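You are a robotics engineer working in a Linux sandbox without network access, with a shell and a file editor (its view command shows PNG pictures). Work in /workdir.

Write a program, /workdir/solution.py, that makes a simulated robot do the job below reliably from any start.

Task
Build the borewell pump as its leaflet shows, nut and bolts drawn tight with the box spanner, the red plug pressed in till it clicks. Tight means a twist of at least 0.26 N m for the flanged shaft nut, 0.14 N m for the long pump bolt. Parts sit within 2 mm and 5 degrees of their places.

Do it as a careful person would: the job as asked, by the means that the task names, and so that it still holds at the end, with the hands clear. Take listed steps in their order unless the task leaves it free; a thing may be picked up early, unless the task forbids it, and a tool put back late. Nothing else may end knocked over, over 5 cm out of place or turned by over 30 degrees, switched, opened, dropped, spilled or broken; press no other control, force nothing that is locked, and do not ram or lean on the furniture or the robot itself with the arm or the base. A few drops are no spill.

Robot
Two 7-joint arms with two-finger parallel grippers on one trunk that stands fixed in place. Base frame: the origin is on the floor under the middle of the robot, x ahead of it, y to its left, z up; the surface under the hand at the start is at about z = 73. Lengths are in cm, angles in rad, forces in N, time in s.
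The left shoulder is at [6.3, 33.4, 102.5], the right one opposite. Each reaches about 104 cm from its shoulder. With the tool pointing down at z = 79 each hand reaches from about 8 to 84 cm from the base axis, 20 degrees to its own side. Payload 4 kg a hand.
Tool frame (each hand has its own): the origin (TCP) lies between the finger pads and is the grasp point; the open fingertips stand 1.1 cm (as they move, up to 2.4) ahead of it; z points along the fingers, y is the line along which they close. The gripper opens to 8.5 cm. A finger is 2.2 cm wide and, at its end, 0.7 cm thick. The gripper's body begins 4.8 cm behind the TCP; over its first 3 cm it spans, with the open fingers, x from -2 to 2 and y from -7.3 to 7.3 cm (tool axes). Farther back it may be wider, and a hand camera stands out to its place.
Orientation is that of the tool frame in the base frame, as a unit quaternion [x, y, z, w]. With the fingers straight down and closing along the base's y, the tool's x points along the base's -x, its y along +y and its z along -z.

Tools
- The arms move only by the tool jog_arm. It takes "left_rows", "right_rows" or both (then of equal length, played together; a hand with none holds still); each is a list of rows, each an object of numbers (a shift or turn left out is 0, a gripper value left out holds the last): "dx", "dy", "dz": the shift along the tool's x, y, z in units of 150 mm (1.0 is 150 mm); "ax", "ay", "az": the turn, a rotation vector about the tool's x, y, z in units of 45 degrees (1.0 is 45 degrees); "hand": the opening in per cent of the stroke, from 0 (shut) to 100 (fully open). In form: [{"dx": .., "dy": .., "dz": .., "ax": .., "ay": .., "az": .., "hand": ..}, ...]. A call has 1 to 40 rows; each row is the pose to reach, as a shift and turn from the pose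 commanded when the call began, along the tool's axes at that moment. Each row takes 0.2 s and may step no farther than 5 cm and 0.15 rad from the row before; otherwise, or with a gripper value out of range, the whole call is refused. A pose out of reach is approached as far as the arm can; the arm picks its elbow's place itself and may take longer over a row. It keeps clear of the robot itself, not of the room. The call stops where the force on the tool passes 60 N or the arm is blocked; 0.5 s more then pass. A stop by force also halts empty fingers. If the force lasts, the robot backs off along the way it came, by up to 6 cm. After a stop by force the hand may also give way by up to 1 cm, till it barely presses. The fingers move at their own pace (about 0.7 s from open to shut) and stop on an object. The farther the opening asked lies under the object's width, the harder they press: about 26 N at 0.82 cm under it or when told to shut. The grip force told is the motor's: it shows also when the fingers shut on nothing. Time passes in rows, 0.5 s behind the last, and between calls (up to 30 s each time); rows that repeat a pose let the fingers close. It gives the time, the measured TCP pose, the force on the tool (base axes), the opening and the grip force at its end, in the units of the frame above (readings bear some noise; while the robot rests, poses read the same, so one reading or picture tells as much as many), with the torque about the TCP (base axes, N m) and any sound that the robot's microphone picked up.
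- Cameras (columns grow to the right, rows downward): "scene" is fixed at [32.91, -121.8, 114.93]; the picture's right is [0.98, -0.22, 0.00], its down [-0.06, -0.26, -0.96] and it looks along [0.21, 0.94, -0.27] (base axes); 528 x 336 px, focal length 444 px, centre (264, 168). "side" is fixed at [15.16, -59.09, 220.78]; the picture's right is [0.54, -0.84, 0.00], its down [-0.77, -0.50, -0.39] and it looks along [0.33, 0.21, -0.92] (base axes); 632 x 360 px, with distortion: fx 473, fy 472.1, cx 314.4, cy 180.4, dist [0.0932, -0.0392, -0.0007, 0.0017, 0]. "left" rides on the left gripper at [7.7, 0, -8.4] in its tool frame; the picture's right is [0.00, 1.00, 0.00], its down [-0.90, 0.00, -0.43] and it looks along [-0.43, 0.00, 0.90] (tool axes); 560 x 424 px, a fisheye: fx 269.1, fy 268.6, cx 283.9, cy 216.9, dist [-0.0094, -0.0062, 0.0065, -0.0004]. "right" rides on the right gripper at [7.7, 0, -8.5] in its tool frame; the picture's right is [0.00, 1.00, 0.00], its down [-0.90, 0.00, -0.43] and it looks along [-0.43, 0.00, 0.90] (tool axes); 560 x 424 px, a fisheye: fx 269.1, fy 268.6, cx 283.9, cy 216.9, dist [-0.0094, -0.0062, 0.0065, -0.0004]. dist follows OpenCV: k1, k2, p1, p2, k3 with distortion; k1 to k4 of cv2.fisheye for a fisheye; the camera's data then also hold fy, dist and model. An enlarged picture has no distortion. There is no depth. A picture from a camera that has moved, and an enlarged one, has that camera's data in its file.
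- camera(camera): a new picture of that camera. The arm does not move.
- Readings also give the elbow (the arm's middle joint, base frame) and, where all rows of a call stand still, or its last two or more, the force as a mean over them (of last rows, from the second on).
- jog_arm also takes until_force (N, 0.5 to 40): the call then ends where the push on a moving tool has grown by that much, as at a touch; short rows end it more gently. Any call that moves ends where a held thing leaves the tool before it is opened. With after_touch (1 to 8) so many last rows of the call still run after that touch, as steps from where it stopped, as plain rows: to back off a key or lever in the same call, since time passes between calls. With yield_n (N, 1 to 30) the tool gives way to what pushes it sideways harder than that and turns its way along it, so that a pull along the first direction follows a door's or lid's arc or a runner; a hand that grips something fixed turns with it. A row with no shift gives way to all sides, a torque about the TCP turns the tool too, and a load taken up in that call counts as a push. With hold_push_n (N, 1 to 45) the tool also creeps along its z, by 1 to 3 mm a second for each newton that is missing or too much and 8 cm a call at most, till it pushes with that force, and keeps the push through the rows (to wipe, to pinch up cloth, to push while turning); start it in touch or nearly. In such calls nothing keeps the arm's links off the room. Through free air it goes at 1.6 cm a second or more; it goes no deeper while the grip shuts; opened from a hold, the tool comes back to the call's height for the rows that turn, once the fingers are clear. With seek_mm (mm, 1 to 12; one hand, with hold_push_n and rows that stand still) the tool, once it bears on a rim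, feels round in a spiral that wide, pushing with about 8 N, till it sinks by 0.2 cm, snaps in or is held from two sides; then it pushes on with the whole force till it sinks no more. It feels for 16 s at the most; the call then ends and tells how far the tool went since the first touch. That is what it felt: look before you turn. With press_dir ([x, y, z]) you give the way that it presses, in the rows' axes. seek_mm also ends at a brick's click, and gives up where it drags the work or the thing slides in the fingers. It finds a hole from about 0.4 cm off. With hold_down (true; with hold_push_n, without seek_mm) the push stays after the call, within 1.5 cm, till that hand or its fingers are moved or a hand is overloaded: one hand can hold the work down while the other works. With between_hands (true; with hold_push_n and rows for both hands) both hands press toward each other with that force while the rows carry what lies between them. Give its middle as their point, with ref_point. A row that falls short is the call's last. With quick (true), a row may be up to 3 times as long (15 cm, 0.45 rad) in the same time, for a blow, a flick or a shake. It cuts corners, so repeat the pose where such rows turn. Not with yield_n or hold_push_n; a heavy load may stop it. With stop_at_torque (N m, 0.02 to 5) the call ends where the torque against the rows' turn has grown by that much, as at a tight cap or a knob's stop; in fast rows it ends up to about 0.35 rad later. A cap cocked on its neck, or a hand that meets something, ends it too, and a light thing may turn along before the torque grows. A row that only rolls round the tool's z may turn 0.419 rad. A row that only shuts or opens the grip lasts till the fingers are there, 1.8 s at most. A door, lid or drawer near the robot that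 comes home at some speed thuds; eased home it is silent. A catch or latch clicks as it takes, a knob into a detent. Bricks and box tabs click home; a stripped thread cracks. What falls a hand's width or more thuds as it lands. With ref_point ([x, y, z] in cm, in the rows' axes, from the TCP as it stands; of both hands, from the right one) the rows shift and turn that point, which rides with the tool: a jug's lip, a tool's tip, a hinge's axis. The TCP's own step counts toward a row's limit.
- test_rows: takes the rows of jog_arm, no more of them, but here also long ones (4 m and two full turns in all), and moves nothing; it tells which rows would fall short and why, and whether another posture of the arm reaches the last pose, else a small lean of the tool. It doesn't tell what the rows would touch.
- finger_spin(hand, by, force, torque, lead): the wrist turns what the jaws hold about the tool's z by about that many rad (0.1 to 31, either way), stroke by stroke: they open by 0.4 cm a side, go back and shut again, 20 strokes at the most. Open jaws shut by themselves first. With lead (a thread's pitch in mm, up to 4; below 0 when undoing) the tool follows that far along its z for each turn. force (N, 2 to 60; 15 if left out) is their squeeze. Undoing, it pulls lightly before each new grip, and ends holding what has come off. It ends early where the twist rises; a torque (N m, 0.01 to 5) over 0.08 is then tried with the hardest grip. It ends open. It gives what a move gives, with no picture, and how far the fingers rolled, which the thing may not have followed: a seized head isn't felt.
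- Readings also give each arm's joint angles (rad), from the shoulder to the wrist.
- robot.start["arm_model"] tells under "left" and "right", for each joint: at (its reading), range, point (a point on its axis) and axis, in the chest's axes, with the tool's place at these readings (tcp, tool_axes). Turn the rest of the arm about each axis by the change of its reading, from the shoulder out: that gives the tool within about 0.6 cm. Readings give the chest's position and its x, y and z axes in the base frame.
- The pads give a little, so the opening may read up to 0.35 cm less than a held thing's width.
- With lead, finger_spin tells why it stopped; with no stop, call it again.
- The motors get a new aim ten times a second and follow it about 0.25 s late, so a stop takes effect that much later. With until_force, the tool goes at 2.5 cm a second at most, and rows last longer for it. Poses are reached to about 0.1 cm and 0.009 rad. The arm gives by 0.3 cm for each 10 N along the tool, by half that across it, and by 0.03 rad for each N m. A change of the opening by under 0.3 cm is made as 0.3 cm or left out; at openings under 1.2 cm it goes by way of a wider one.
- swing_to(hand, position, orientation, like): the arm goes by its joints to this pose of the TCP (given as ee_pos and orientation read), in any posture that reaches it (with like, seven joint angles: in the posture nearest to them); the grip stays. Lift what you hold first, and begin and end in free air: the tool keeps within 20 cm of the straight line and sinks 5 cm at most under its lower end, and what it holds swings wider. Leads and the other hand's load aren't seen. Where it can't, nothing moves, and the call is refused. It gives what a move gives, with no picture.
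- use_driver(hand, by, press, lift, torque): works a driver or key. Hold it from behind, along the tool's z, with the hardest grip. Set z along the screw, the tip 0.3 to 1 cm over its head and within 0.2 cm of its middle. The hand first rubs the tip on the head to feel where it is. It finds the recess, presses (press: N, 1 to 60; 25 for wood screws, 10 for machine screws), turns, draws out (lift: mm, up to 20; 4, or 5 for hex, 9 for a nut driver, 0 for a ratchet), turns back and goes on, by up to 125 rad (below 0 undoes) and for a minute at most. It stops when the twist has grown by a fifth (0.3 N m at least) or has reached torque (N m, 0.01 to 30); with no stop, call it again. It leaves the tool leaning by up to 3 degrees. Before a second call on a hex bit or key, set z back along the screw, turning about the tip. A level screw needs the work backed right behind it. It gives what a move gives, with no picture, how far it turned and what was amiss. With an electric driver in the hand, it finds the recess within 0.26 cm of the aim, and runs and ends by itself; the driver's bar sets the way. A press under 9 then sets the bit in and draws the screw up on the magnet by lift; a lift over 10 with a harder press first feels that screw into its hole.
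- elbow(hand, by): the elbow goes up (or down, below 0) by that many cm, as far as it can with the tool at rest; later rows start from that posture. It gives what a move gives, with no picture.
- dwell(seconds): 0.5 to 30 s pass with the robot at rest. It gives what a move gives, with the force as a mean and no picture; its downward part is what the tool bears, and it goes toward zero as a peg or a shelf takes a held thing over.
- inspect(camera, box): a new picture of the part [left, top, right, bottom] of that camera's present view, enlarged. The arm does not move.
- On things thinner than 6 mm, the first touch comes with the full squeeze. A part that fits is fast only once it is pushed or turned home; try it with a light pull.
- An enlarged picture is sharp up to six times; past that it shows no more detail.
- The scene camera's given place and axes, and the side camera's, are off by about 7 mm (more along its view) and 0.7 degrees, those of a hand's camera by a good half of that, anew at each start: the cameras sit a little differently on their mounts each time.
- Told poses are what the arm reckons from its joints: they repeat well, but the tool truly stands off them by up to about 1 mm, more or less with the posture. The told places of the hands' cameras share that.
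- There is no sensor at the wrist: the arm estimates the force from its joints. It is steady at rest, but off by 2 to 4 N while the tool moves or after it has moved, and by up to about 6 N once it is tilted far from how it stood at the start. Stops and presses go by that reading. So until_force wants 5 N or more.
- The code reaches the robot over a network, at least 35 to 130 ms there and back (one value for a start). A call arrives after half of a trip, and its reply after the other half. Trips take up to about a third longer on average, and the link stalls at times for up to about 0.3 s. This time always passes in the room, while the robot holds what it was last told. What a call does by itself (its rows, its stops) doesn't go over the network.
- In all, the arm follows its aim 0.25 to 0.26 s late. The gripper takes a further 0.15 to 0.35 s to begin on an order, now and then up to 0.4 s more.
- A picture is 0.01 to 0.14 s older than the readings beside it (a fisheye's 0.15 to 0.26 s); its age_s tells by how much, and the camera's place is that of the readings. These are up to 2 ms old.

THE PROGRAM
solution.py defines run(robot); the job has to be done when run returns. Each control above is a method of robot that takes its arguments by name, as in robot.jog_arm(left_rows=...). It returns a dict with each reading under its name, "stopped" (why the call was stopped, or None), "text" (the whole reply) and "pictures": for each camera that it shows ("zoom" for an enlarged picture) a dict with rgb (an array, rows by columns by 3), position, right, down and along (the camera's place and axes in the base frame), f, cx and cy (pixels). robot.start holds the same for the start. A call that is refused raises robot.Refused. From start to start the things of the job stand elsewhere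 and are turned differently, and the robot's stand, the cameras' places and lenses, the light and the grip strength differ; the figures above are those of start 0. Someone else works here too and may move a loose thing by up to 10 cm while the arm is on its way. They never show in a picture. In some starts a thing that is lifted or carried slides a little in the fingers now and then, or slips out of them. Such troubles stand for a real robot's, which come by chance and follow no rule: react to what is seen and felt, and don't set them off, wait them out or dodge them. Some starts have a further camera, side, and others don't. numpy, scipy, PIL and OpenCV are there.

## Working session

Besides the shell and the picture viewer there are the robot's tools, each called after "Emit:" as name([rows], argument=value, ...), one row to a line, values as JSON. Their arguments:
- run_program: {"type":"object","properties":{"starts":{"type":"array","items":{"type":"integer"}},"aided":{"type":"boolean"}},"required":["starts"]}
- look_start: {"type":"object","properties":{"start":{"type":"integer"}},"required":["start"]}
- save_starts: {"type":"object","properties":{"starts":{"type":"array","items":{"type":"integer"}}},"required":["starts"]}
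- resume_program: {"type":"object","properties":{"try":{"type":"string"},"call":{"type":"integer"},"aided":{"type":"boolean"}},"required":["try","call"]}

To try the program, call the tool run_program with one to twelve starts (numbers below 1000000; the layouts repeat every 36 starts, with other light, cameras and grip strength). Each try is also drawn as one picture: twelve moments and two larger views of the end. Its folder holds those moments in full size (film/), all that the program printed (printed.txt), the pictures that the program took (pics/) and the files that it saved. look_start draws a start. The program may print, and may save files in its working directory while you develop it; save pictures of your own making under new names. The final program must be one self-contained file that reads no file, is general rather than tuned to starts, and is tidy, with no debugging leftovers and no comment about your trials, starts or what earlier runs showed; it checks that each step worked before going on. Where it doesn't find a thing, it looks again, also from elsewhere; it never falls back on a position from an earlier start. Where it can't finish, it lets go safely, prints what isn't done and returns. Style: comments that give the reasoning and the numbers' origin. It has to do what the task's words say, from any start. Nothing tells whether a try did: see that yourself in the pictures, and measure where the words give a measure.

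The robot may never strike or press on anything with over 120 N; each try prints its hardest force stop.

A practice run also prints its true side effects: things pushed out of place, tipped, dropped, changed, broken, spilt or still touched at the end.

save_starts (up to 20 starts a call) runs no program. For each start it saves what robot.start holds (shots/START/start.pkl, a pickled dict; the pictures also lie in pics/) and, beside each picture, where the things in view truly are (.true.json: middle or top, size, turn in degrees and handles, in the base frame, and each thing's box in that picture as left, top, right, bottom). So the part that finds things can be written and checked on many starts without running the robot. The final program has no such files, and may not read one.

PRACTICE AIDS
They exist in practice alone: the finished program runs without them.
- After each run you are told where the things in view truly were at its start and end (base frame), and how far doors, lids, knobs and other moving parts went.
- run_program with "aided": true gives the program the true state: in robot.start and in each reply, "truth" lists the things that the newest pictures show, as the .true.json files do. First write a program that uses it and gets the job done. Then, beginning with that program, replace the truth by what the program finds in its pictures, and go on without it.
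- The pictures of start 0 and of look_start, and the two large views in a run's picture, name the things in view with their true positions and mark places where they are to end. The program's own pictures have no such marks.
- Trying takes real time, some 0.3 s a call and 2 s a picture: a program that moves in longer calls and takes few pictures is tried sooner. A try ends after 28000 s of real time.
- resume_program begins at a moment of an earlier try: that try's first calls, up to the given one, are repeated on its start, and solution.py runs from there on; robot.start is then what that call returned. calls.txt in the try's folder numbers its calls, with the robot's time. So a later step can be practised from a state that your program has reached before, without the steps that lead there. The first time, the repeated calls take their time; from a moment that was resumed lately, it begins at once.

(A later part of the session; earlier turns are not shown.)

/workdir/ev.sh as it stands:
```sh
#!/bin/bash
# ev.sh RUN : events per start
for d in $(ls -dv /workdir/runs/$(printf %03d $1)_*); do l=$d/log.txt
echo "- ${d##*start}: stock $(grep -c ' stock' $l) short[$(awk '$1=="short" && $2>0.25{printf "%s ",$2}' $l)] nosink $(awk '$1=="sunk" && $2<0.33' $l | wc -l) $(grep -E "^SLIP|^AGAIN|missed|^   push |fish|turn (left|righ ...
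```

View /workdir/v/a.png

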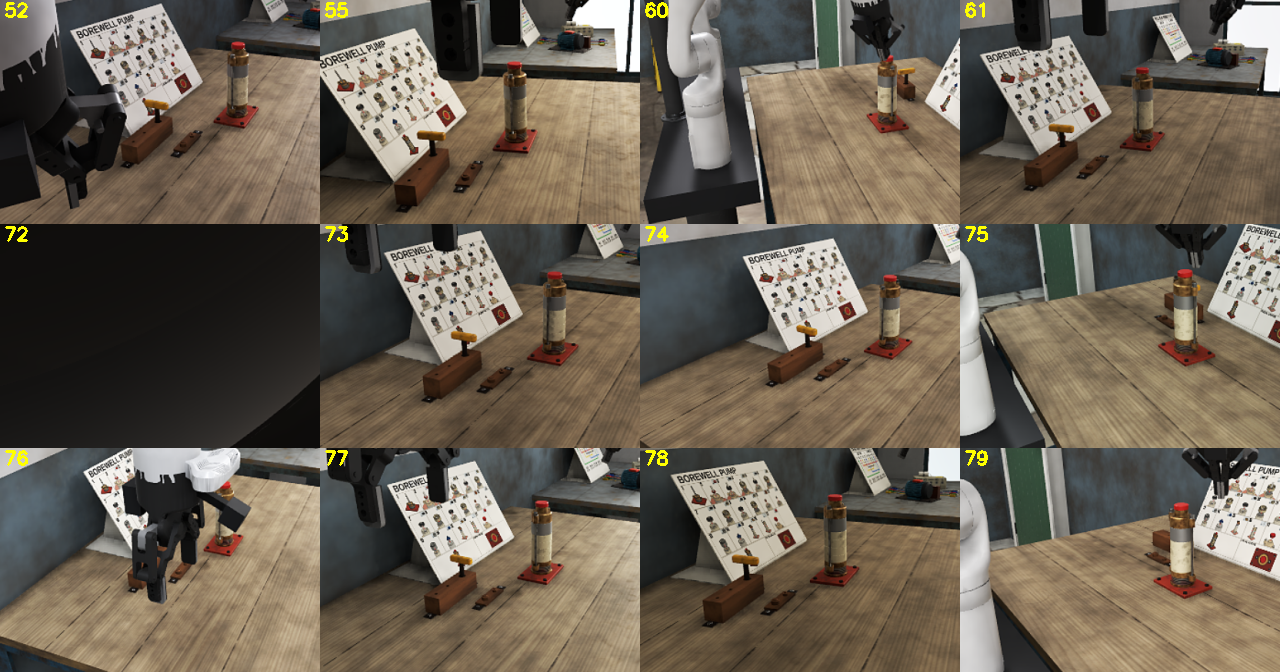

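Emit:
run_program(starts=[80,81,82,83,84,85,86,87,88,89,90,91])

```text
start 80: the program ran to its end; ended at 1868 s after 721 calls; force stops 0; side effects: none; picture: runs/070_start80/film.png
truly, at the start (base frame, cm): fibre thrust washer middle [63.7, -3.8, 74.7], turned -90.0 degrees; black stage impeller middle [63.7, 14.0, 74.0], turned -69.0 degrees; cream diffuser bowl middle [46.0, -34.0, 74.2], turned -108.0 degrees; black stage impeller middle [37.8, -10.1, 74.0], turned -110.0 degrees; cream diffuser bowl middle [40.4, -56.4, 74.2], turned -66.0 degrees; black stage impeller middle [55.1, -39.7, 74.0], turned 100.0 degrees; cream diffuser bowl middle [51.7, -10.2, 74.2], turned -86.0 degrees; black stage impeller middle [66.1, -17.2, 74.0], turned -82.0 degrees; cream diffuser bowl middle [49.5, -53.8, 74.2], turned -170.0 degrees; bronze shaft sleeve middle [40.7, 11.3, 73.6], turned 83.0 degrees; grey valve body middle [43.2, -66.6, 74.9], turned 78.0 degrees; blue valve poppet middle [84.2, -0.4, 74.3], turned 173.0 degrees; brass discharge head middle [67.6, -47.9, 75.1], turned 27.0 degrees; flanged shaft nut middle [63.7, -8.5, 74.7], turned -90.0 degrees; long pump bolt middle [71.8, 4.5, 81.7], turned -90.0 degrees; long pump bolt middle [72.2, 0.4, 81.7], turned -90.0 degrees
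truly, at the end (base frame, cm): fibre thrust washer middle [57.5, -25.0, 77.4], turned -80.0 degrees; black stage impeller middle [57.5, -25.0, 84.6], turned -94.0 degrees; cream diffuser bowl middle [57.5, -25.0, 78.8], turned -97.0 degrees; black stage impeller middle [57.5, -25.0, 78.6], turned -152.0 degrees; cream diffuser bowl middle [57.5, -25.0, 80.8], turned -6.0 degrees; black stage impeller middle [57.5, -25.0, 80.6], turned 88.0 degrees; cream diffuser bowl middle [57.5, -25.0, 84.8], turned -97.0 degrees; black stage impeller middle [57.5, -25.0, 82.6], turned 27.0 degrees; cream diffuser bowl middle [57.5, -25.0, 82.8], turned -135.0 degrees; bronze shaft sleeve middle [57.5, -25.0, 86.2], turned 27.0 degrees; grey valve body middle [57.5, -25.0, 87.5], turned 128.0 degrees; blue valve poppet middle [57.5, -24.9, 89.6], turned 82.0 degrees; brass discharge head middle [57.5, -25.0, 91.1], turned 90.0 degrees; flanged shaft nut middle [57.5, -25.0, 87.3], turned -130.0 degrees; long pump bolt middle [57.5, -29.0, 84.2], turned -120.0 degrees; long pump bolt middle [57.5, -21.0, 84.2], turned 126.0 degrees
The pump is built.

start 81: the program ran to its end; ended at 2030 s after 773 calls; force stops 0; side effects: none; picture: runs/070_start81/film.png
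truly, at the start (base frame, cm): fibre thrust washer middle [63.7, -3.8, 74.7], turned -90.0 degrees; black stage impeller middle [81.2, -0.1, 74.0], turned 10.0 degrees; cream diffuser bowl middle [41.8, -26.2, 74.2], turned 97.0 degrees; black stage impeller middle [38.8, 7.2, 74.0], turned 37.0 degrees; cream diffuser bowl middle [63.6, -64.1, 74.2], turned 110.0 degrees; black stage impeller middle [65.6, -36.0, 74.0], turned 122.0 degrees; cream diffuser bowl middle [69.2, -20.8, 74.2], turned 101.0 degrees; black stage impeller middle [53.9, 5.9, 74.0], turned -9.0 degrees; cream diffuser bowl middle [46.3, -50.5, 74.2], turned -45.0 degrees; bronze shaft sleeve middle [45.5, 1.2, 73.6], turned 94.0 degrees; grey valve body middle [55.9, -39.7, 74.9], turned 88.0 degrees; blue valve poppet middle [77.5, 10.9, 74.3], turned 61.0 degrees; brass discharge head middle [69.1, -47.4, 75.1], turned -21.0 degrees; flanged shaft nut middle [63.7, -8.5, 74.7], turned -90.0 degrees; long pump bolt middle [71.8, 4.5, 81.7], turned -90.0 degrees; long pump bolt middle [72.2, 0.4, 81.7], turned -90.0 degrees
truly, at the end (base frame, cm): fibre thrust washer middle [57.5, -25.0, 77.4], turned -80.0 degrees; black stage impeller middle [57.5, -25.0, 84.6], turned -94.0 degrees; cream diffuser bowl middle [57.5, -25.0, 78.8], turned 100.0 degrees; black stage impeller middle [57.5, -25.0, 78.6], turned -30.0 degrees; cream diffuser bowl middle [57.5, -25.0, 84.8], turned 145.0 degrees; black stage impeller middle [57.5, -25.0, 80.6], turned 149.0 degrees; cream diffuser bowl middle [57.5, -25.0, 82.8], turned 76.0 degrees; black stage impeller middle [57.5, -25.0, 82.6], turned -33.0 degrees; cream diffuser bowl middle [57.5, -25.0, 80.8], turned -15.0 degrees; bronze shaft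 sleeve middle [57.5, -25.0, 86.2], turned 50.0 degrees; grey valve body middle [57.5, -25.0, 87.5], turned 104.0 degrees; blue valve poppet middle [57.5, -24.9, 89.6], turned -5.0 degrees; brass discharge head middle [57.5, -25.0, 91.1], turned 90.0 degrees; flanged shaft nut middle [57.5, -25.0, 87.3], turned -134.0 degrees; long pump bolt middle [57.5, -29.0, 84.2], turned 161.0 degrees; long pump bolt middle [57.5, -21.0, 84.2], turned 145.0 degrees
The pump is built.

start 82: the program ran to its end; ended at 1646 s after 612 calls; force stops 0; side effects: none; picture: runs/070_start82/film.png
truly, at the start (base frame, cm): fibre thrust washer middle [63.7, -3.8, 74.7], turned -95.0 degrees; black stage impeller middle [43.8, -7.7, 74.0], turned -24.0 degrees; cream diffuser bowl middle [51.5, -37.3, 74.2], turned -25.0 degrees; black stage impeller middle [50.3, -15.8, 74.0], turned -147.0 degrees; cream diffuser bowl middle [54.0, -53.3, 74.2], turned -98.0 degrees; black stage impeller middle [69.9, -17.3, 74.0], turned 77.0 degrees; cream diffuser bowl middle [61.1, -42.0, 74.2], turned -164.0 degrees; black stage impeller middle [69.1, -28.7, 74.0], turned 4.0 degrees; cream diffuser bowl middle [38.3, -37.8, 74.2], turned -158.0 degrees; bronze shaft sleeve middle [53.6, -9.4, 73.6], turned -41.0 degrees; grey valve body middle [36.1, -23.7, 74.9], turned -64.0 degrees; blue valve poppet middle [63.3, 9.1, 74.3], turned -106.0 degrees; brass discharge head middle [44.4, -65.6, 75.1], turned 72.0 degrees; flanged shaft nut middle [63.7, -8.5, 74.7], turned -90.0 degrees; long pump bolt middle [71.8, 4.5, 81.7], turned -90.0 degrees; long pump bolt middle [72.2, 0.4, 81.7], turned -90.0 degrees
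truly, at the end (base frame, cm): fibre thrust washer middle [57.5, -25.0, 77.4], turned -81.0 degrees; black stage impeller middle [57.5, -25.0, 78.6], turned -31.0 degrees; cream diffuser bowl middle [57.5, -24.9, 80.8], turned -11.0 degrees; black stage impeller middle [57.5, -25.0, 80.6], turned -149.0 degrees; cream diffuser bowl middle [57.5, -24.9, 82.8], turned -68.0 degrees; black stage impeller middle [57.5, -25.0, 84.6], turned 90.0 degrees; cream diffuser bowl middle [57.5, -25.0, 84.8], turned -145.0 degrees; black stage impeller middle [57.5, -25.0, 82.6], turned 31.0 degrees; cream diffuser bowl middle [57.5, -25.0, 78.8], turned -143.0 degrees; bronze shaft sleeve middle [57.5, -25.0, 86.2], turned -59.0 degrees; grey valve body middle [57.5, -25.0, 87.5], turned -75.0 degrees; blue valve poppet middle [57.5, -25.0, 89.6], turned -105.0 degrees; brass discharge head middle [57.5, -25.0, 91.1], turned 90.0 degrees; flanged shaft nut middle [57.5, -25.0, 87.3], turned -113.0 degrees; long pump bolt middle [57.5, -29.0, 84.2], turned -166.0 degrees; long pump bolt middle [57.5, -21.0, 84.2], turned 165.0 degrees
The pump is built.

start 83: the program ran to its end; ended at 1592 s after 688 calls; force stops 0; side effects: none; picture: runs/070_start83/film.png
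truly, at the start (base frame, cm): fibre thrust washer middle [63.7, -3.8, 74.7], turned -90.0 degrees; black stage impeller middle [63.0, 10.7, 74.0], turned -70.0 degrees; cream diffuser bowl middle [58.8, -36.6, 74.2], turned 176.0 degrees; black stage impeller middle [30.8, 1.5, 74.0], turned 109.0 degrees; cream diffuser bowl middle [67.6, -33.9, 74.2], turned 147.0 degrees; black stage impeller middle [31.4, -23.8, 74.0], turned -104.0 degrees; cream diffuser bowl middle [40.3, -47.6, 74.2], turned 71.0 degrees; black stage impeller middle [51.7, -3.7, 74.0], turned 105.0 degrees; cream diffuser bowl middle [54.3, -53.6, 74.2], turned 19.0 degrees; grey valve body middle [68.9, -17.1, 74.9], turned 90.0 degrees; blue valve poppet middle [63.0, 18.0, 74.3], turned -8.0 degrees; brass discharge head middle [57.9, -71.0, 75.1], turned -13.0 degrees; flanged shaft nut middle [63.7, -8.5, 74.7], turned -90.0 degrees; long pump bolt middle [71.8, 4.5, 81.7], turned -90.0 degrees; long pump bolt middle [72.2, 0.4, 81.7], turned -90.0 degrees; red dust plug middle [49.4, -35.1, 73.9], turned -129.0 degrees
truly, at the end (base frame, cm): fibre thrust washer middle [57.4, -25.1, 77.4], turned -78.0 degrees; black stage impeller middle [57.5, -25.0, 84.6], turned -93.0 degrees; cream diffuser bowl middle [57.5, -25.0, 82.8], turned -176.0 degrees; black stage impeller middle [57.5, -25.0, 80.6], turned 87.0 degrees; cream diffuser bowl middle [57.5, -24.9, 84.8], turned 147.0 degrees; black stage impeller middle [57.5, -25.0, 78.6], turned -152.0 degrees; cream diffuser bowl middle [57.5, -25.0, 78.8], turned 101.0 degrees; black stage impeller middle [57.5, -25.0, 82.6], turned 88.0 degrees; cream diffuser bowl middle [57.5, -25.0, 80.8], turned 49.0 degrees; grey valve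 body middle [57.5, -24.9, 87.5], turned 86.0 degrees; blue valve poppet middle [57.6, -24.8, 89.6], turned -33.0 degrees; brass discharge head middle [57.7, -63.0, 75.5], turned 3.0 degrees; flanged shaft nut middle [57.5, -25.0, 87.3], turned -136.0 degrees; long pump bolt middle [71.8, 4.5, 81.7], turned -90.0 degrees; long pump bolt middle [72.0, 0.2, 81.7], turned -114.0 degrees; red dust plug middle [49.4, -35.1, 73.9], turned -129.0 degrees
The hand could not be taken clear: the head keeps slipping out of the fingers.

start 84: the program ran to its end; ended at 1846 s after 713 calls; force stops 0; side effects: none; picture: runs/070_start84/film.png
truly, at the start (base frame, cm): fibre thrust washer middle [63.7, -3.8, 74.7], turned -90.0 degrees; black stage impeller middle [47.2, 12.9, 74.0], turned 99.0 degrees; cream diffuser bowl middle [47.2, -22.3, 74.2], turned 161.0 degrees; black stage impeller middle [35.3, -14.4, 74.0], turned 119.0 degrees; cream diffuser bowl middle [73.2, -45.1, 74.2], turned 67.0 degrees; black stage impeller middle [54.5, -12.0, 74.0], turned -135.0 degrees; cream diffuser bowl middle [67.6, -35.0, 74.2], turned 179.0 degrees; black stage impeller middle [47.5, 4.6, 74.0], turned 113.0 degrees; cream diffuser bowl middle [71.1, -66.7, 74.2], turned 22.0 degrees; bronze shaft sleeve middle [74.8, -18.7, 73.6], turned -38.0 degrees; grey valve body middle [39.8, -66.9, 74.9], turned 88.0 degrees; blue valve poppet middle [42.8, -9.2, 74.3], turned -110.0 degrees; brass discharge head middle [58.1, -38.1, 75.1], turned -175.0 degrees; flanged shaft nut middle [63.7, -8.5, 74.7], turned -90.0 degrees; long pump bolt middle [71.8, 4.5, 81.7], turned -90.0 degrees; long pump bolt middle [72.2, 0.4, 81.7], turned -90.0 degrees
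truly, at the end (base frame, cm): fibre thrust washer middle [57.5, -25.0, 77.4], turned -79.0 degrees; black stage impeller middle [57.5, -25.0, 84.6], turned 25.0 degrees; cream diffuser bowl middle [57.5, -25.0, 78.8], turned 166.0 degrees; black stage impeller middle [57.5, -25.0, 78.6], turned 87.0 degrees; cream diffuser bowl middle [57.5, -25.0, 82.8], turned 118.0 degrees; black stage impeller middle [57.5, -25.0, 80.6], turned -154.0 degrees; cream diffuser bowl middle [57.6, -25.0, 80.8], turned -162.0 degrees; black stage impeller middle [57.5, -25.0, 82.6], turned 89.0 degrees; cream diffuser bowl middle [57.5, -25.0, 84.8], turned 57.0 degrees; bronze shaft sleeve middle [57.5, -24.9, 86.2], turned 5.0 degrees; grey valve body middle [57.5, -25.0, 87.5], turned 140.0 degrees; blue valve poppet middle [57.5, -24.9, 89.6], turned -136.0 degrees; brass discharge head middle [57.5, -25.0, 91.1], turned 90.0 degrees; flanged shaft nut middle [57.5, -25.0, 87.3], turned -122.0 degrees; long pump bolt middle [57.5, -29.0, 84.2], turned -163.0 degrees; long pump bolt middle [57.5, -21.0, 84.2], turned 148.0 degrees
The pump is built.

start 85: the program ran to its end; ended at 1638 s after 627 calls; force stops 0; side effects: none; picture: runs/070_start85/film.png
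truly, at the start (base frame, cm): fibre thrust washer middle [63.7, -3.8, 74.7], turned -90.0 degrees; black stage impeller middle [55.7, -12.9, 74.0], turned -96.0 degrees; cream diffuser bowl middle [69.3, -28.1, 74.2], turned 136.0 degrees; black stage impeller middle [43.7, 7.2, 74.0], turned 103.0 degrees; cream diffuser bowl middle [51.9, -39.4, 74.2], turned 64.0 degrees; black stage impeller middle [44.5, -14.5, 74.0], turned -41.0 degrees; cream diffuser bowl middle [42.2, -61.2, 74.2], turned 176.0 degrees; black stage impeller middle [56.2, 0.2, 74.0], turned -157.0 degrees; cream diffuser bowl middle [67.7, -37.1, 74.2], turned 84.0 degrees; bronze shaft sleeve middle [58.2, 12.1, 73.6], turned 4.0 degrees; grey valve body middle [37.2, -40.8, 74.9], turned 133.0 degrees; blue valve poppet middle [42.7, -2.5, 74.3], turned -107.0 degrees; brass discharge head middle [62.5, -45.0, 75.1], turned 1.0 degrees; flanged shaft nut middle [63.7, -8.5, 74.7], turned -90.0 degrees; long pump bolt middle [71.8, 4.5, 81.7], turned -90.0 degrees; long pump bolt middle [72.2, 0.4, 81.7], turned -90.0 degrees
truly, at the end (base frame, cm): fibre thrust washer middle [57.5, -25.0, 77.4], turned -75.0 degrees; black stage impeller middle [57.5, -25.0, 80.6], turned -91.0 degrees; cream diffuser bowl middle [57.5, -25.0, 84.8], turned 141.0 degrees; black stage impeller middle [57.5, -25.0, 82.6], turned 88.0 degrees; cream diffuser bowl middle [57.5, -24.9, 80.8], turned 99.0 degrees; black stage impeller middle [57.5, -25.0, 78.6], turned -30.0 degrees; cream diffuser bowl middle [57.6, -25.0, 78.8], turned -140.0 degrees; black stage impeller middle [57.5, -25.0, 84.6], turned 147.0 degrees; cream diffuser bowl middle [57.5, -24.9, 82.8], turned 99.0 degrees; bronze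 shaft sleeve middle [57.5, -25.0, 86.2], turned -33.0 degrees; grey valve body middle [57.5, -25.0, 87.5], turned 157.0 degrees; blue valve poppet middle [57.4, -25.0, 89.6], turned -137.0 degrees; brass discharge head middle [57.5, -25.0, 91.1], turned -90.0 degrees; flanged shaft nut middle [57.5, -25.0, 87.3], turned -110.0 degrees; long pump bolt middle [57.5, -29.0, 84.2], turned -157.0 degrees; long pump bolt middle [57.5, -21.0, 84.2], turned 131.0 degrees
The pump is built.

start 86: the program ran to its end; ended at 1961 s after 762 calls; force stops 0; side effects: none; picture: runs/070_start86/film.png
truly, at the start (base frame, cm): fibre thrust washer middle [68.7, -13.8, 74.7], turned -90.0 degrees; black stage impeller middle [52.0, -40.1, 74.0], turned 58.0 degrees; cream diffuser bowl middle [37.6, -35.5, 74.2], turned 149.0 degrees; black stage impeller middle [47.3, -7.0, 74.0], turned 17.0 degrees; cream diffuser bowl middle [59.7, -79.2, 74.2], turned 164.0 degrees; black stage impeller middle [60.4, -6.2, 74.0], turned -19.0 degrees; cream diffuser bowl middle [72.2, -29.9, 74.2], turned -175.0 degrees; black stage impeller middle [70.3, 8.4, 74.0], turned -90.0 degrees; cream diffuser bowl middle [54.9, -57.2, 74.2], turned -103.0 degrees; bronze shaft sleeve middle [51.8, 4.2, 73.6], turned 35.0 degrees; grey valve body middle [63.3, -50.3, 74.9], turned 98.0 degrees; blue valve poppet middle [52.3, -32.5, 74.3], turned -44.0 degrees; brass discharge head middle [67.1, -68.2, 75.1], turned 3.0 degrees; flanged shaft nut middle [68.7, -18.5, 74.7], turned -90.0 degrees; long pump bolt middle [76.8, -5.5, 81.7], turned -90.0 degrees; long pump bolt middle [77.2, -9.6, 81.7], turned -90.0 degrees
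truly, at the end (base frame, cm): fibre thrust washer middle [62.5, -35.0, 77.4], turned -88.0 degrees; black stage impeller middle [62.5, -35.0, 78.6], turned 89.0 degrees; cream diffuser bowl middle [62.5, -35.0, 78.8], turned 124.0 degrees; black stage impeller middle [62.5, -35.0, 80.6], turned -31.0 degrees; cream diffuser bowl middle [62.5, -35.0, 84.8], turned -156.0 degrees; black stage impeller middle [62.5, -35.0, 82.6], turned -28.0 degrees; cream diffuser bowl middle [62.5, -35.0, 82.8], turned 140.0 degrees; black stage impeller middle [62.5, -35.0, 84.6], turned -89.0 degrees; cream diffuser bowl middle [62.5, -35.0, 80.8], turned -81.0 degrees; bronze shaft sleeve middle [62.5, -35.0, 86.2], turned 122.0 degrees; grey valve body middle [62.5, -35.0, 87.5], turned 113.0 degrees; blue valve poppet middle [62.5, -35.0, 89.6], turned -49.0 degrees; brass discharge head middle [62.5, -35.0, 91.1], turned 90.0 degrees; flanged shaft nut middle [62.5, -35.0, 87.3], turned -113.0 degrees; long pump bolt middle [62.5, -39.0, 84.2], turned -173.0 degrees; long pump bolt middle [62.5, -31.0, 84.2], turned 154.0 degrees
The pump is built.

start 87: the program ran to its end; ended at 1746 s after 680 calls; force stops 0; side effects: none; picture: runs/070_start87/film.png
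truly, at the start (base frame, cm): fibre thrust washer middle [63.7, -3.8, 74.7], turned -90.0 degrees; black stage impeller middle [55.7, -10.6, 74.0], turned 39.0 degrees; cream diffuser bowl middle [36.3, -52.4, 74.2], turned -161.0 degrees; black stage impeller middle [70.3, -20.6, 74.0], turned 141.0 degrees; cream diffuser bowl middle [53.0, -41.2, 74.2], turned 135.0 degrees; black stage impeller middle [67.2, 17.1, 74.0], turned -134.0 degrees; cream diffuser bowl middle [46.3, -30.8, 74.2], turned -85.0 degrees; black stage impeller middle [43.5, 4.3, 74.0], turned 151.0 degrees; cream diffuser bowl middle [57.1, -72.1, 74.2], turned -32.0 degrees; bronze shaft sleeve middle [75.0, 14.8, 73.6], turned 24.0 degrees; grey valve body middle [53.7, -54.9, 74.9], turned 136.0 degrees; blue valve poppet middle [58.9, 10.6, 74.3], turned 32.0 degrees; brass discharge head middle [64.0, -38.3, 75.1], turned -168.0 degrees; flanged shaft nut middle [63.7, -8.5, 74.7], turned -90.0 degrees; long pump bolt middle [71.8, 4.5, 81.7], turned -90.0 degrees; long pump bolt middle [72.2, 0.4, 81.7], turned -90.0 degrees
truly, at the end (base frame, cm): fibre thrust washer middle [57.5, -25.0, 77.4], turned -79.0 degrees; black stage impeller middle [57.5, -25.0, 80.6], turned 29.0 degrees; cream diffuser bowl middle [57.5, -25.0, 78.8], turned -121.0 degrees; black stage impeller middle [57.5, -25.0, 82.6], turned 148.0 degrees; cream diffuser bowl middle [57.5, -25.0, 82.8], turned 155.0 degrees; black stage impeller middle [57.5, -25.0, 84.6], turned -150.0 degrees; cream diffuser bowl middle [57.5, -25.0, 80.8], turned -61.0 degrees; black stage impeller middle [57.5, -25.0, 78.6], turned 90.0 degrees; cream diffuser bowl middle [57.5, -25.0, 84.8], turned 14.0 degrees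; bronze shaft sleeve middle [57.5, -25.0, 86.2], turned 74.0 degrees; grey valve body middle [57.5, -25.0, 87.5], turned 171.0 degrees; blue valve poppet middle [57.5, -25.0, 89.6], turned 3.0 degrees; brass discharge head middle [57.5, -25.0, 91.1], turned -90.0 degrees; flanged shaft nut middle [57.5, -25.0, 87.3], turned -135.0 degrees; long pump bolt middle [57.5, -29.0, 84.2], turned -156.0 degrees; long pump bolt middle [57.5, -21.0, 84.2], turned 136.0 degrees
The pump is built.

start 88: the program ran to its end; ended at 1778 s after 655 calls; force stops 0; side effects: none; picture: runs/070_start88/film.png
truly, at the start (base frame, cm): fibre thrust washer middle [63.7, -3.8, 74.7], turned -90.0 degrees; black stage impeller middle [68.9, -29.8, 74.0], turned 49.0 degrees; cream diffuser bowl middle [42.3, -18.7, 74.2], turned -169.0 degrees; black stage impeller middle [79.1, 10.3, 74.0], turned -11.0 degrees; cream diffuser bowl middle [33.0, -31.2, 74.2], turned 121.0 degrees; black stage impeller middle [54.8, -11.4, 74.0], turned 132.0 degrees; cream diffuser bowl middle [71.5, -19.7, 74.2], turned 108.0 degrees; black stage impeller middle [59.2, 14.3, 74.0], turned -173.0 degrees; cream diffuser bowl middle [72.5, -50.7, 74.2], turned 145.0 degrees; bronze shaft sleeve middle [48.8, -9.8, 73.6], turned -140.0 degrees; grey valve body middle [66.7, -38.7, 74.9], turned -150.0 degrees; blue valve poppet middle [55.6, 21.2, 74.3], turned 20.0 degrees; brass discharge head middle [51.7, -37.9, 75.1], turned 46.0 degrees; flanged shaft nut middle [63.7, -8.5, 74.7], turned -90.0 degrees; long pump bolt middle [71.8, 4.5, 81.7], turned -90.0 degrees; long pump bolt middle [72.2, 0.4, 81.7], turned -90.0 degrees
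truly, at the end (base frame, cm): fibre thrust washer middle [57.5, -24.9, 77.4], turned -80.0 degrees; black stage impeller middle [57.5, -25.0, 80.6], turned 30.0 degrees; cream diffuser bowl middle [57.5, -25.0, 80.8], turned 176.0 degrees; black stage impeller middle [57.5, -25.0, 84.6], turned -95.0 degrees; cream diffuser bowl middle [57.5, -25.0, 78.8], turned 106.0 degrees; black stage impeller middle [57.5, -25.0, 78.6], turned 88.0 degrees; cream diffuser bowl middle [57.5, -25.0, 82.8], turned 123.0 degrees; black stage impeller middle [57.5, -25.0, 82.6], turned 149.0 degrees; cream diffuser bowl middle [57.5, -25.0, 84.8], turned 169.0 degrees; bronze shaft sleeve middle [57.5, -24.9, 86.2], turned -166.0 degrees; grey valve body middle [57.5, -25.0, 87.5], turned -136.0 degrees; blue valve poppet middle [57.5, -25.0, 89.6], turned -19.0 degrees; brass discharge head middle [57.5, -25.0, 91.1], turned 90.0 degrees; flanged shaft nut middle [57.5, -25.0, 87.3], turned -123.0 degrees; long pump bolt middle [57.5, -29.0, 84.2], turned 178.0 degrees; long pump bolt middle [57.5, -21.0, 84.2], turned 154.0 degrees
The pump is built.

start 89: the program ran to its end; ended at 1807 s after 689 calls; force stops 0; side effects: none; picture: runs/070_start89/film.png
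truly, at the start (base frame, cm): fibre thrust washer middle [63.7, -3.8, 74.7], turned -90.0 degrees; black stage impeller middle [48.9, -7.8, 74.0], turned -158.0 degrees; cream diffuser bowl middle [36.4, -21.8, 74.2], turned 173.0 degrees; black stage impeller middle [38.3, -4.0, 74.0], turned 84.0 degrees; cream diffuser bowl middle [40.5, -52.3, 74.2], turned 7.0 degrees; black stage impeller middle [55.0, 7.2, 74.0], turned -98.0 degrees; cream diffuser bowl middle [67.0, -29.8, 74.2], turned -72.0 degrees; black stage impeller middle [66.5, -20.5, 74.0], turned -39.0 degrees; cream diffuser bowl middle [45.2, -23.1, 74.2], turned 33.0 degrees; bronze shaft sleeve middle [66.2, 11.1, 73.6], turned -147.0 degrees; grey valve body middle [52.8, -46.8, 74.9], turned -127.0 degrees; blue valve poppet middle [47.2, 14.3, 74.3], turned -144.0 degrees; brass discharge head middle [47.4, -35.0, 75.1], turned 14.0 degrees; flanged shaft nut middle [63.7, -8.5, 74.7], turned -90.0 degrees; long pump bolt middle [71.8, 4.5, 81.7], turned -90.0 degrees; long pump bolt middle [72.2, 0.4, 81.7], turned -90.0 degrees
truly, at the end (base frame, cm): fibre thrust washer middle [57.5, -25.0, 77.4], turned -79.0 degrees; black stage impeller middle [57.5, -25.0, 80.6], turned -152.0 degrees; cream diffuser bowl middle [57.5, -25.0, 78.8], turned 142.0 degrees; black stage impeller middle [57.5, -25.0, 78.6], turned 32.0 degrees; cream diffuser bowl middle [57.5, -25.0, 80.8], turned 46.0 degrees; black stage impeller middle [57.5, -25.0, 84.6], turned -149.0 degrees; cream diffuser bowl middle [57.5, -24.9, 84.8], turned -68.0 degrees; black stage impeller middle [57.5, -25.0, 82.6], turned -88.0 degrees; cream diffuser bowl middle [57.5, -25.0, 82.8], turned 27.0 degrees; bronze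 shaft sleeve middle [57.5, -25.0, 86.2], turned -105.0 degrees; grey valve body middle [57.4, -25.0, 87.5], turned -103.0 degrees; blue valve poppet middle [57.4, -25.0, 89.6], turned 174.0 degrees; brass discharge head middle [57.5, -25.0, 91.1], turned 90.0 degrees; flanged shaft nut middle [57.5, -25.0, 87.3], turned -112.0 degrees; long pump bolt middle [57.5, -29.0, 84.2], turned -166.0 degrees; long pump bolt middle [57.5, -21.0, 84.2], turned -169.0 degrees
The pump is built.

start 90: the program ran to its end; ended at 1695 s after 614 calls; force stops 0; side effects: none; picture: runs/070_start90/film.png
truly, at the start (base frame, cm): fibre thrust washer middle [63.7, -3.8, 74.7], turned -90.0 degrees; black stage impeller middle [59.4, -37.3, 74.0], turned 167.0 degrees; cream diffuser bowl middle [46.6, -30.7, 74.2], turned 31.0 degrees; black stage impeller middle [67.5, -22.4, 74.0], turned 122.0 degrees; cream diffuser bowl middle [46.6, -50.1, 74.2], turned 86.0 degrees; black stage impeller middle [54.0, -8.6, 74.0], turned 103.0 degrees; cream diffuser bowl middle [42.7, -20.2, 74.2], turned -64.0 degrees; black stage impeller middle [50.9, 2.1, 74.0], turned -164.0 degrees; cream diffuser bowl middle [64.5, -47.4, 74.2], turned -178.0 degrees; bronze shaft sleeve middle [71.6, -16.7, 73.6], turned -90.0 degrees; grey valve body middle [61.0, -60.5, 74.9], turned 108.0 degrees; blue valve poppet middle [30.7, -16.2, 74.3], turned 175.0 degrees; brass discharge head middle [77.3, -61.9, 75.1], turned 52.0 degrees; flanged shaft nut middle [63.7, -8.5, 74.7], turned -90.0 degrees; long pump bolt middle [71.8, 4.5, 81.7], turned -90.0 degrees; long pump bolt middle [72.2, 0.4, 81.7], turned -90.0 degrees
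truly, at the end (base frame, cm): fibre thrust washer middle [57.5, -25.0, 77.4], turned -80.0 degrees; black stage impeller middle [57.5, -25.0, 78.6], turned 150.0 degrees; cream diffuser bowl middle [57.5, -25.0, 80.8], turned 56.0 degrees; black stage impeller middle [57.5, -25.0, 84.6], turned 88.0 degrees; cream diffuser bowl middle [57.5, -25.0, 82.8], turned 106.0 degrees; black stage impeller middle [57.5, -25.0, 80.6], turned 89.0 degrees; cream diffuser bowl middle [57.5, -25.0, 78.8], turned -73.0 degrees; black stage impeller middle [57.5, -25.0, 82.6], turned 145.0 degrees; cream diffuser bowl middle [57.5, -25.0, 84.8], turned -158.0 degrees; bronze shaft sleeve middle [57.6, -25.0, 86.2], turned -101.0 degrees; grey valve body middle [57.5, -25.0, 87.5], turned 143.0 degrees; blue valve poppet middle [57.5, -25.0, 89.6], turned 141.0 degrees; brass discharge head middle [57.5, -25.0, 91.1], turned 90.0 degrees; flanged shaft nut middle [57.5, -25.0, 87.3], turned -110.0 degrees; long pump bolt middle [57.5, -29.0, 84.2], turned -174.0 degrees; long pump bolt middle [57.5, -21.0, 84.2], turned 100.0 degrees
The pump is built.

start 91: the program ran to its end; ended at 1628 s after 620 calls; force stops 0; side effects: none; picture: runs/070_start91/film.png
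truly, at the start (base frame, cm): fibre thrust washer middle [63.7, -3.8, 74.7], turned -90.0 degrees; black stage impeller middle [37.9, -30.2, 74.0], turned 75.0 degrees; cream diffuser bowl middle [50.1, -34.8, 74.2], turned -153.0 degrees; black stage impeller middle [61.2, 7.5, 74.0], turned 66.0 degrees; cream diffuser bowl middle [37.0, -56.1, 74.2], turned -100.0 degrees; black stage impeller middle [56.1, -12.1, 74.0], turned -91.0 degrees; cream diffuser bowl middle [68.2, -25.9, 74.2], turned 158.0 degrees; black stage impeller middle [69.8, -17.2, 74.0], turned 164.0 degrees; cream diffuser bowl middle [58.2, -45.5, 74.2], turned 60.0 degrees; bronze shaft sleeve middle [45.0, -7.3, 73.6], turned 32.0 degrees; grey valve body middle [68.8, -35.8, 74.9], turned -98.0 degrees; blue valve poppet middle [44.3, -16.4, 74.3], turned -80.0 degrees; brass discharge head middle [73.4, -56.4, 75.1], turned 6.0 degrees; flanged shaft nut middle [63.7, -8.5, 74.7], turned -90.0 degrees; long pump bolt middle [71.8, 4.5, 81.7], turned -90.0 degrees; long pump bolt middle [72.2, 0.4, 81.7], turned -90.0 degrees
truly, at the end (base frame, cm): fibre thrust washer middle [57.5, -25.0, 77.4], turned -82.0 degrees; black stage impeller middle [57.5, -25.0, 78.6], turned 91.0 degrees; cream diffuser bowl middle [57.4, -24.9, 80.8], turned -142.0 degrees; black stage impeller middle [57.5, -25.0, 84.6], turned 29.0 degrees; cream diffuser bowl middle [57.5, -25.0, 78.8], turned -55.0 degrees; black stage impeller middle [57.5, -25.0, 80.6], turned -91.0 degrees; cream diffuser bowl middle [57.4, -25.0, 84.8], turned 129.0 degrees; black stage impeller middle [57.5, -25.0, 82.6], turned 150.0 degrees; cream diffuser bowl middle [57.5, -24.9, 82.8], turned 80.0 degrees; bronze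 shaft sleeve middle [57.5, -25.0, 86.2], turned 7.0 degrees; grey valve body middle [57.4, -25.0, 87.5], turned -88.0 degrees; blue valve poppet middle [57.5, -25.0, 89.6], turned -95.0 degrees; brass discharge head middle [57.5, -25.0, 91.1], turned 90.0 degrees; flanged shaft nut middle [57.5, -25.0, 87.3], turned -114.0 degrees; long pump bolt middle [57.5, -29.0, 84.2], turned -169.0 degrees; long pump bolt middle [57.5, -21.0, 84.2], turned 169.0 degrees
The pump is built.
```

```bash
cd /workdir; ./ev.sh 70 | cut -c1-300
```

```text
- 80: stock 1 short[2.74 ] nosink 0  turn left poppet 0 -> 0;
- 81: stock 2 short[] nosink 0  missed 4.96 ; turn right poppet 0 -> 0; push left impeller ; turn left impeller 0 -> 0;
- 82: stock 1 short[] nosink 0 
- 83: stock 3 short[2.04 4.12 2.51 ] nosink 0  fish sleeve ; turn left sleeve 0 -> 0;SLIP sleeve; turn left sleeve 0 -> 0;SLIP head;AGAIN charge head', lambda: self.stack(HEAD, 15.9)),;AGAIN charge head', lambda: self.stack(HEAD, 15.9)),;AGAIN charge head', lambda: self.stack(HEAD, 15.9)),;Stopped: 
- 84: stock 2 short[0.33 ] nosink 2 SLIP spanner;SLIP valve body;
- 85: stock 1 short[2.67 ] nosink 0 
- 86: stock 3 short[2.67 2.72 2.61 2.50 2.65 ] nosink 0  missed 7.49 ;SLIP sleeve;
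- 87: stock 1 short[2.79 15.69 2.72 ] nosink 1 
- 88: stock 1 short[2.74 ] nosink 0  turn left impeller 0 -> 0;
- 89: stock 2 short[] nosink 0  missed 4.91 ;
- 90: stock 1 short[] nosink 0 
- 91: stock 1 short[] nosink 0 
```

```bash
cd /workdir; ls; wc -l src/*; awk '/== poppet/{f=1} f' runs/070_start83/log.txt | cut -c1-190 | head -150
```

```text
arm.py
dbg.py
dev.py
ends.py
ev.sh
ex1.py
ex10.py
ex11.py
ex12.py
ex13.py
ex14.py
ex15.py
ex16.py
ex17.py
ex2.py
ex3.py
ex4.py
ex5.py
ex6.py
ex7.py
ex8.py
ex9.py
fin.sh
fix3.npy
lg.sh
lib0.py
m1.py
m2.py
mk.sh
mos.py
ov.py
ovs.sh
pics
pre1.py
rect.py
rs.sh
runs
sheet.py
shots
solution.py
src
src_old
src_old10
src_old2
src_old3
src_old4
src_old5
src_old6
src_old7
src_old8
src_old9
start0
sub.py
t1.py
t10.py
t11.py
t12.py
t13.py
t14.py
t15.py
t16.py
t17.py
t18.py
t19.py
t2.py
t20.py
t3.py
t4.py
t5.py
t6.py
t7.py
t8.py
t9.py
tw.py
v
   115 src/a_head.py
   321 src/b_vision.py
   194 src/c_shapes.py
   171 src/d_hand.py
    34 src/e_calib.py
   198 src/f_survey.py
    92 src/g_room.py
   192 src/h_arm.py
   186 src/h_picker.py
   180 src/i_finder.py
   242 src/i_fitter.py
   290 src/j_build.py
    12 src/k_run.py
  2227 total
== poppet at call 570 t 1348
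   plan head cost 0.5 lean 30 turn 30
  #574 examine HEAD 0.78 d [-0.32  0.2  -0.09  0.    0.    1.84] sd [0.   0.   0.02 0.   0.   0.07]
   plan head cost 0.5 lean 30 turn 30
  #580 t1371 jog_arm {} | stopped in row 11 (right hand): the held thing left the tool; the commanded pose is now the measured one F [1.0, -0.9, -1.1] T [0.05, -0.26, 0.14] w 2.36
SLIP the head keeps slipping out of the fingers [ 57.55 -59.68  83.6 ]
   plan head cost 0.5 lean 30 turn 30
  #586 examine HEAD 0.09 d [ -0.32   1.29  -0.     0.     0.   -23.74] sd [0.01 0.01 0.06 0.   0.   0.28]
   study head 93:0.28:-22 90:0.28:-25 89:0.19:-111 90:0.18:-134 114:0.14:-205
  #590,594 study head 0.28 tilt 93 mid [ 59.51 -72.14  74.9 ] low -0.96
   stock [('head', 58.0, -65.0), ('plug', 49.4, -35.0)]
   plan head cost 0.3 lean 30 turn 40
  #626 examine HEAD 0.77 d [-0.01  0.07 -0.08  0.    0.   10.38] sd [0.   0.   0.02 0.   0.   0.07]
   study head 0:0.73:692 0:0.54:381 0:0.54:375 0:0.54:370 177:0.31:16
  #630,634 study head 0.73 tilt 0 mid [ 57.97 -64.95  74.97] low -0.09
   plan head cost 0.2 lean 30 turn 50
  #642 held HEAD 0.82 d [-0.   -0.03 -0.72 -0.79  0.33  1.89] sd [0.01 0.01 0.02 0.17 0.2  0.08]
  #642 sight pump 0.61 d [0.05 0.05 0.   0.   0.   0.  ] sd [0.01 0.01 0.03 0.   0.   0.  ]
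   OFF [ 0.153 -0.088  0.77  -0.004 -0.001 -0.   ] [-0.586  0.822 -0.892  1.276  0.077  1.29   1.597] ['time_s: 1540.7', 'left_ee_pos: [46.2, 50.9, 104.04]'] ['chest position: [-0.01, -0.0, 
  #644 t1542 jog_arm {'until_force': 10} | stopped in row 4 (right hand): the force on the tool changed by as much as was asked; the commanded pose now lies on the row's line, as far along a
   short 2.51 [ 2.  -2.  -3.7]
  #648 held HEAD 0.31 d [-0.05 -0.02  0.14  1.7   0.91 -3.67] sd [0.02 0.02 0.03 0.28 0.3  0.17]
  #652 held HEAD 0.35 d [ 0.07  0.1   0.04  3.43 -0.75 -6.09] sd [0.02 0.01 0.03 0.25 0.32 0.15]
  #656 held HEAD 0.32 d [-0.26 -0.26  0.25  0.88  1.38  0.33] sd [0.02 0.02 0.03 0.29 0.3  0.14]
AGAIN charge head', lambda: self.stack(HEAD, 15.9)),
                               ~~~~~~~~~~^^^^^^^^^^^^
  File "solution.py", line 2007, in stack
    self.insert(place, over, (self.pump, self.base), high, trust=0.6)
    ~~~~~~~~~~~^^^^^^^^^^^^^^^^^^^^^^^^^^^^^^^^^^^^^^^^^^^^^^^^^^^^^^
  File "solution.py", line 1915, in insert
    seen = self.sight(over, shape, [pose]) @ pose.inv() @ place
           ~~~~~~~~~~^^^^^^^^^^^^^^^^^^^^^
  File "solution.py", line 1901, in sight
    raise Trouble(f'the {kind.name} does not show in the fingers')
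<run_path>.Trouble: the head does not show in the fingers
 the head does not show in the fingers [ 56.834 -29.971  97.615]
  #662 held HEAD 0.35 d [-0.06  0.08  0.15  3.11  0.85  6.44] sd [0.02 0.01 0.03 0.24 0.26 0.13]
  #666 held HEAD 0.34 d [ 0.03  0.06  0.08  2.76 -0.11 -3.7 ] sd [0.02 0.02 0.03 0.25 0.31 0.16]
  #670 held HEAD 0.32 d [-0.06  0.06  0.07  2.83  0.87  6.32] sd [0.02 0.02 0.03 0.27 0.28 0.15]
AGAIN charge head', lambda: self.stack(HEAD, 15.9)),
                               ~~~~~~~~~~^^^^^^^^^^^^
  File "solution.py", line 2007, in stack
    self.insert(place, over, (self.pump, self.base), high, trust=0.6)
    ~~~~~~~~~~~^^^^^^^^^^^^^^^^^^^^^^^^^^^^^^^^^^^^^^^^^^^^^^^^^^^^^^
  File "solution.py", line 1915, in insert
    seen = self.sight(over, shape, [pose]) @ pose.inv() @ place
           ~~~~~~~~~~^^^^^^^^^^^^^^^^^^^^^
  File "solution.py", line 1901, in sight
    raise Trouble(f'the {kind.name} does not show in the fingers')
<run_path>.Trouble: the head does not show in the fingers
 the head does not show in the fingers [ 56.803 -29.925  97.626]
  #676 held HEAD 0.33 d [ 0.17  0.08  0.07  3.27 -2.   -9.51] sd [0.02 0.01 0.03 0.25 0.36 0.19]
  #680 held HEAD 0.34 d [  0.12   0.08   0.1    3.32  -1.2  -10.85] sd [0.02 0.02 0.03 0.27 0.32 0.17]
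  #684 held HEAD 0.31 d [-0.02  0.07  0.1   3.05  0.32  9.04] sd [0.02 0.02 0.03 0.28 0.32 0.15]
AGAIN charge head', lambda: self.stack(HEAD, 15.9)),
                               ~~~~~~~~~~^^^^^^^^^^^^
  File "solution.py", line 2007, in stack
    self.insert(place, over, (self.pump, self.base), high, trust=0.6)
    ~~~~~~~~~~~^^^^^^^^^^^^^^^^^^^^^^^^^^^^^^^^^^^^^^^^^^^^^^^^^^^^^^
  File "solution.py", line 1915, in insert
    seen = self.sight(over, shape, [pose]) @ pose.inv() @ place
           ~~~~~~~~~~^^^^^^^^^^^^^^^^^^^^^
  File "solution.py", line 1901, in sight
    raise Trouble(f'the {kind.name} does not show in the fingers')
<run_path>.Trouble: the head does not show in the fingers
 the head does not show in the fingers [ 56.783 -29.931  97.554]
Stopped: the head does not show in the fingers. Not done: discharge head, first bolt, second bolt, tighten the first bolt, tighten the second bolt, spanner back after the bolts, plug, press 
  #688 t1592 jog_arm {} | stopped in row 22 (right hand): the held thing left the tool; the commanded pose is now the measured one F [1.4, -0.2, -1.1] T [-0.04, 0.11, 0.22] w 2.44
The hand could not be taken clear: the head keeps slipping out of the fingers.
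```

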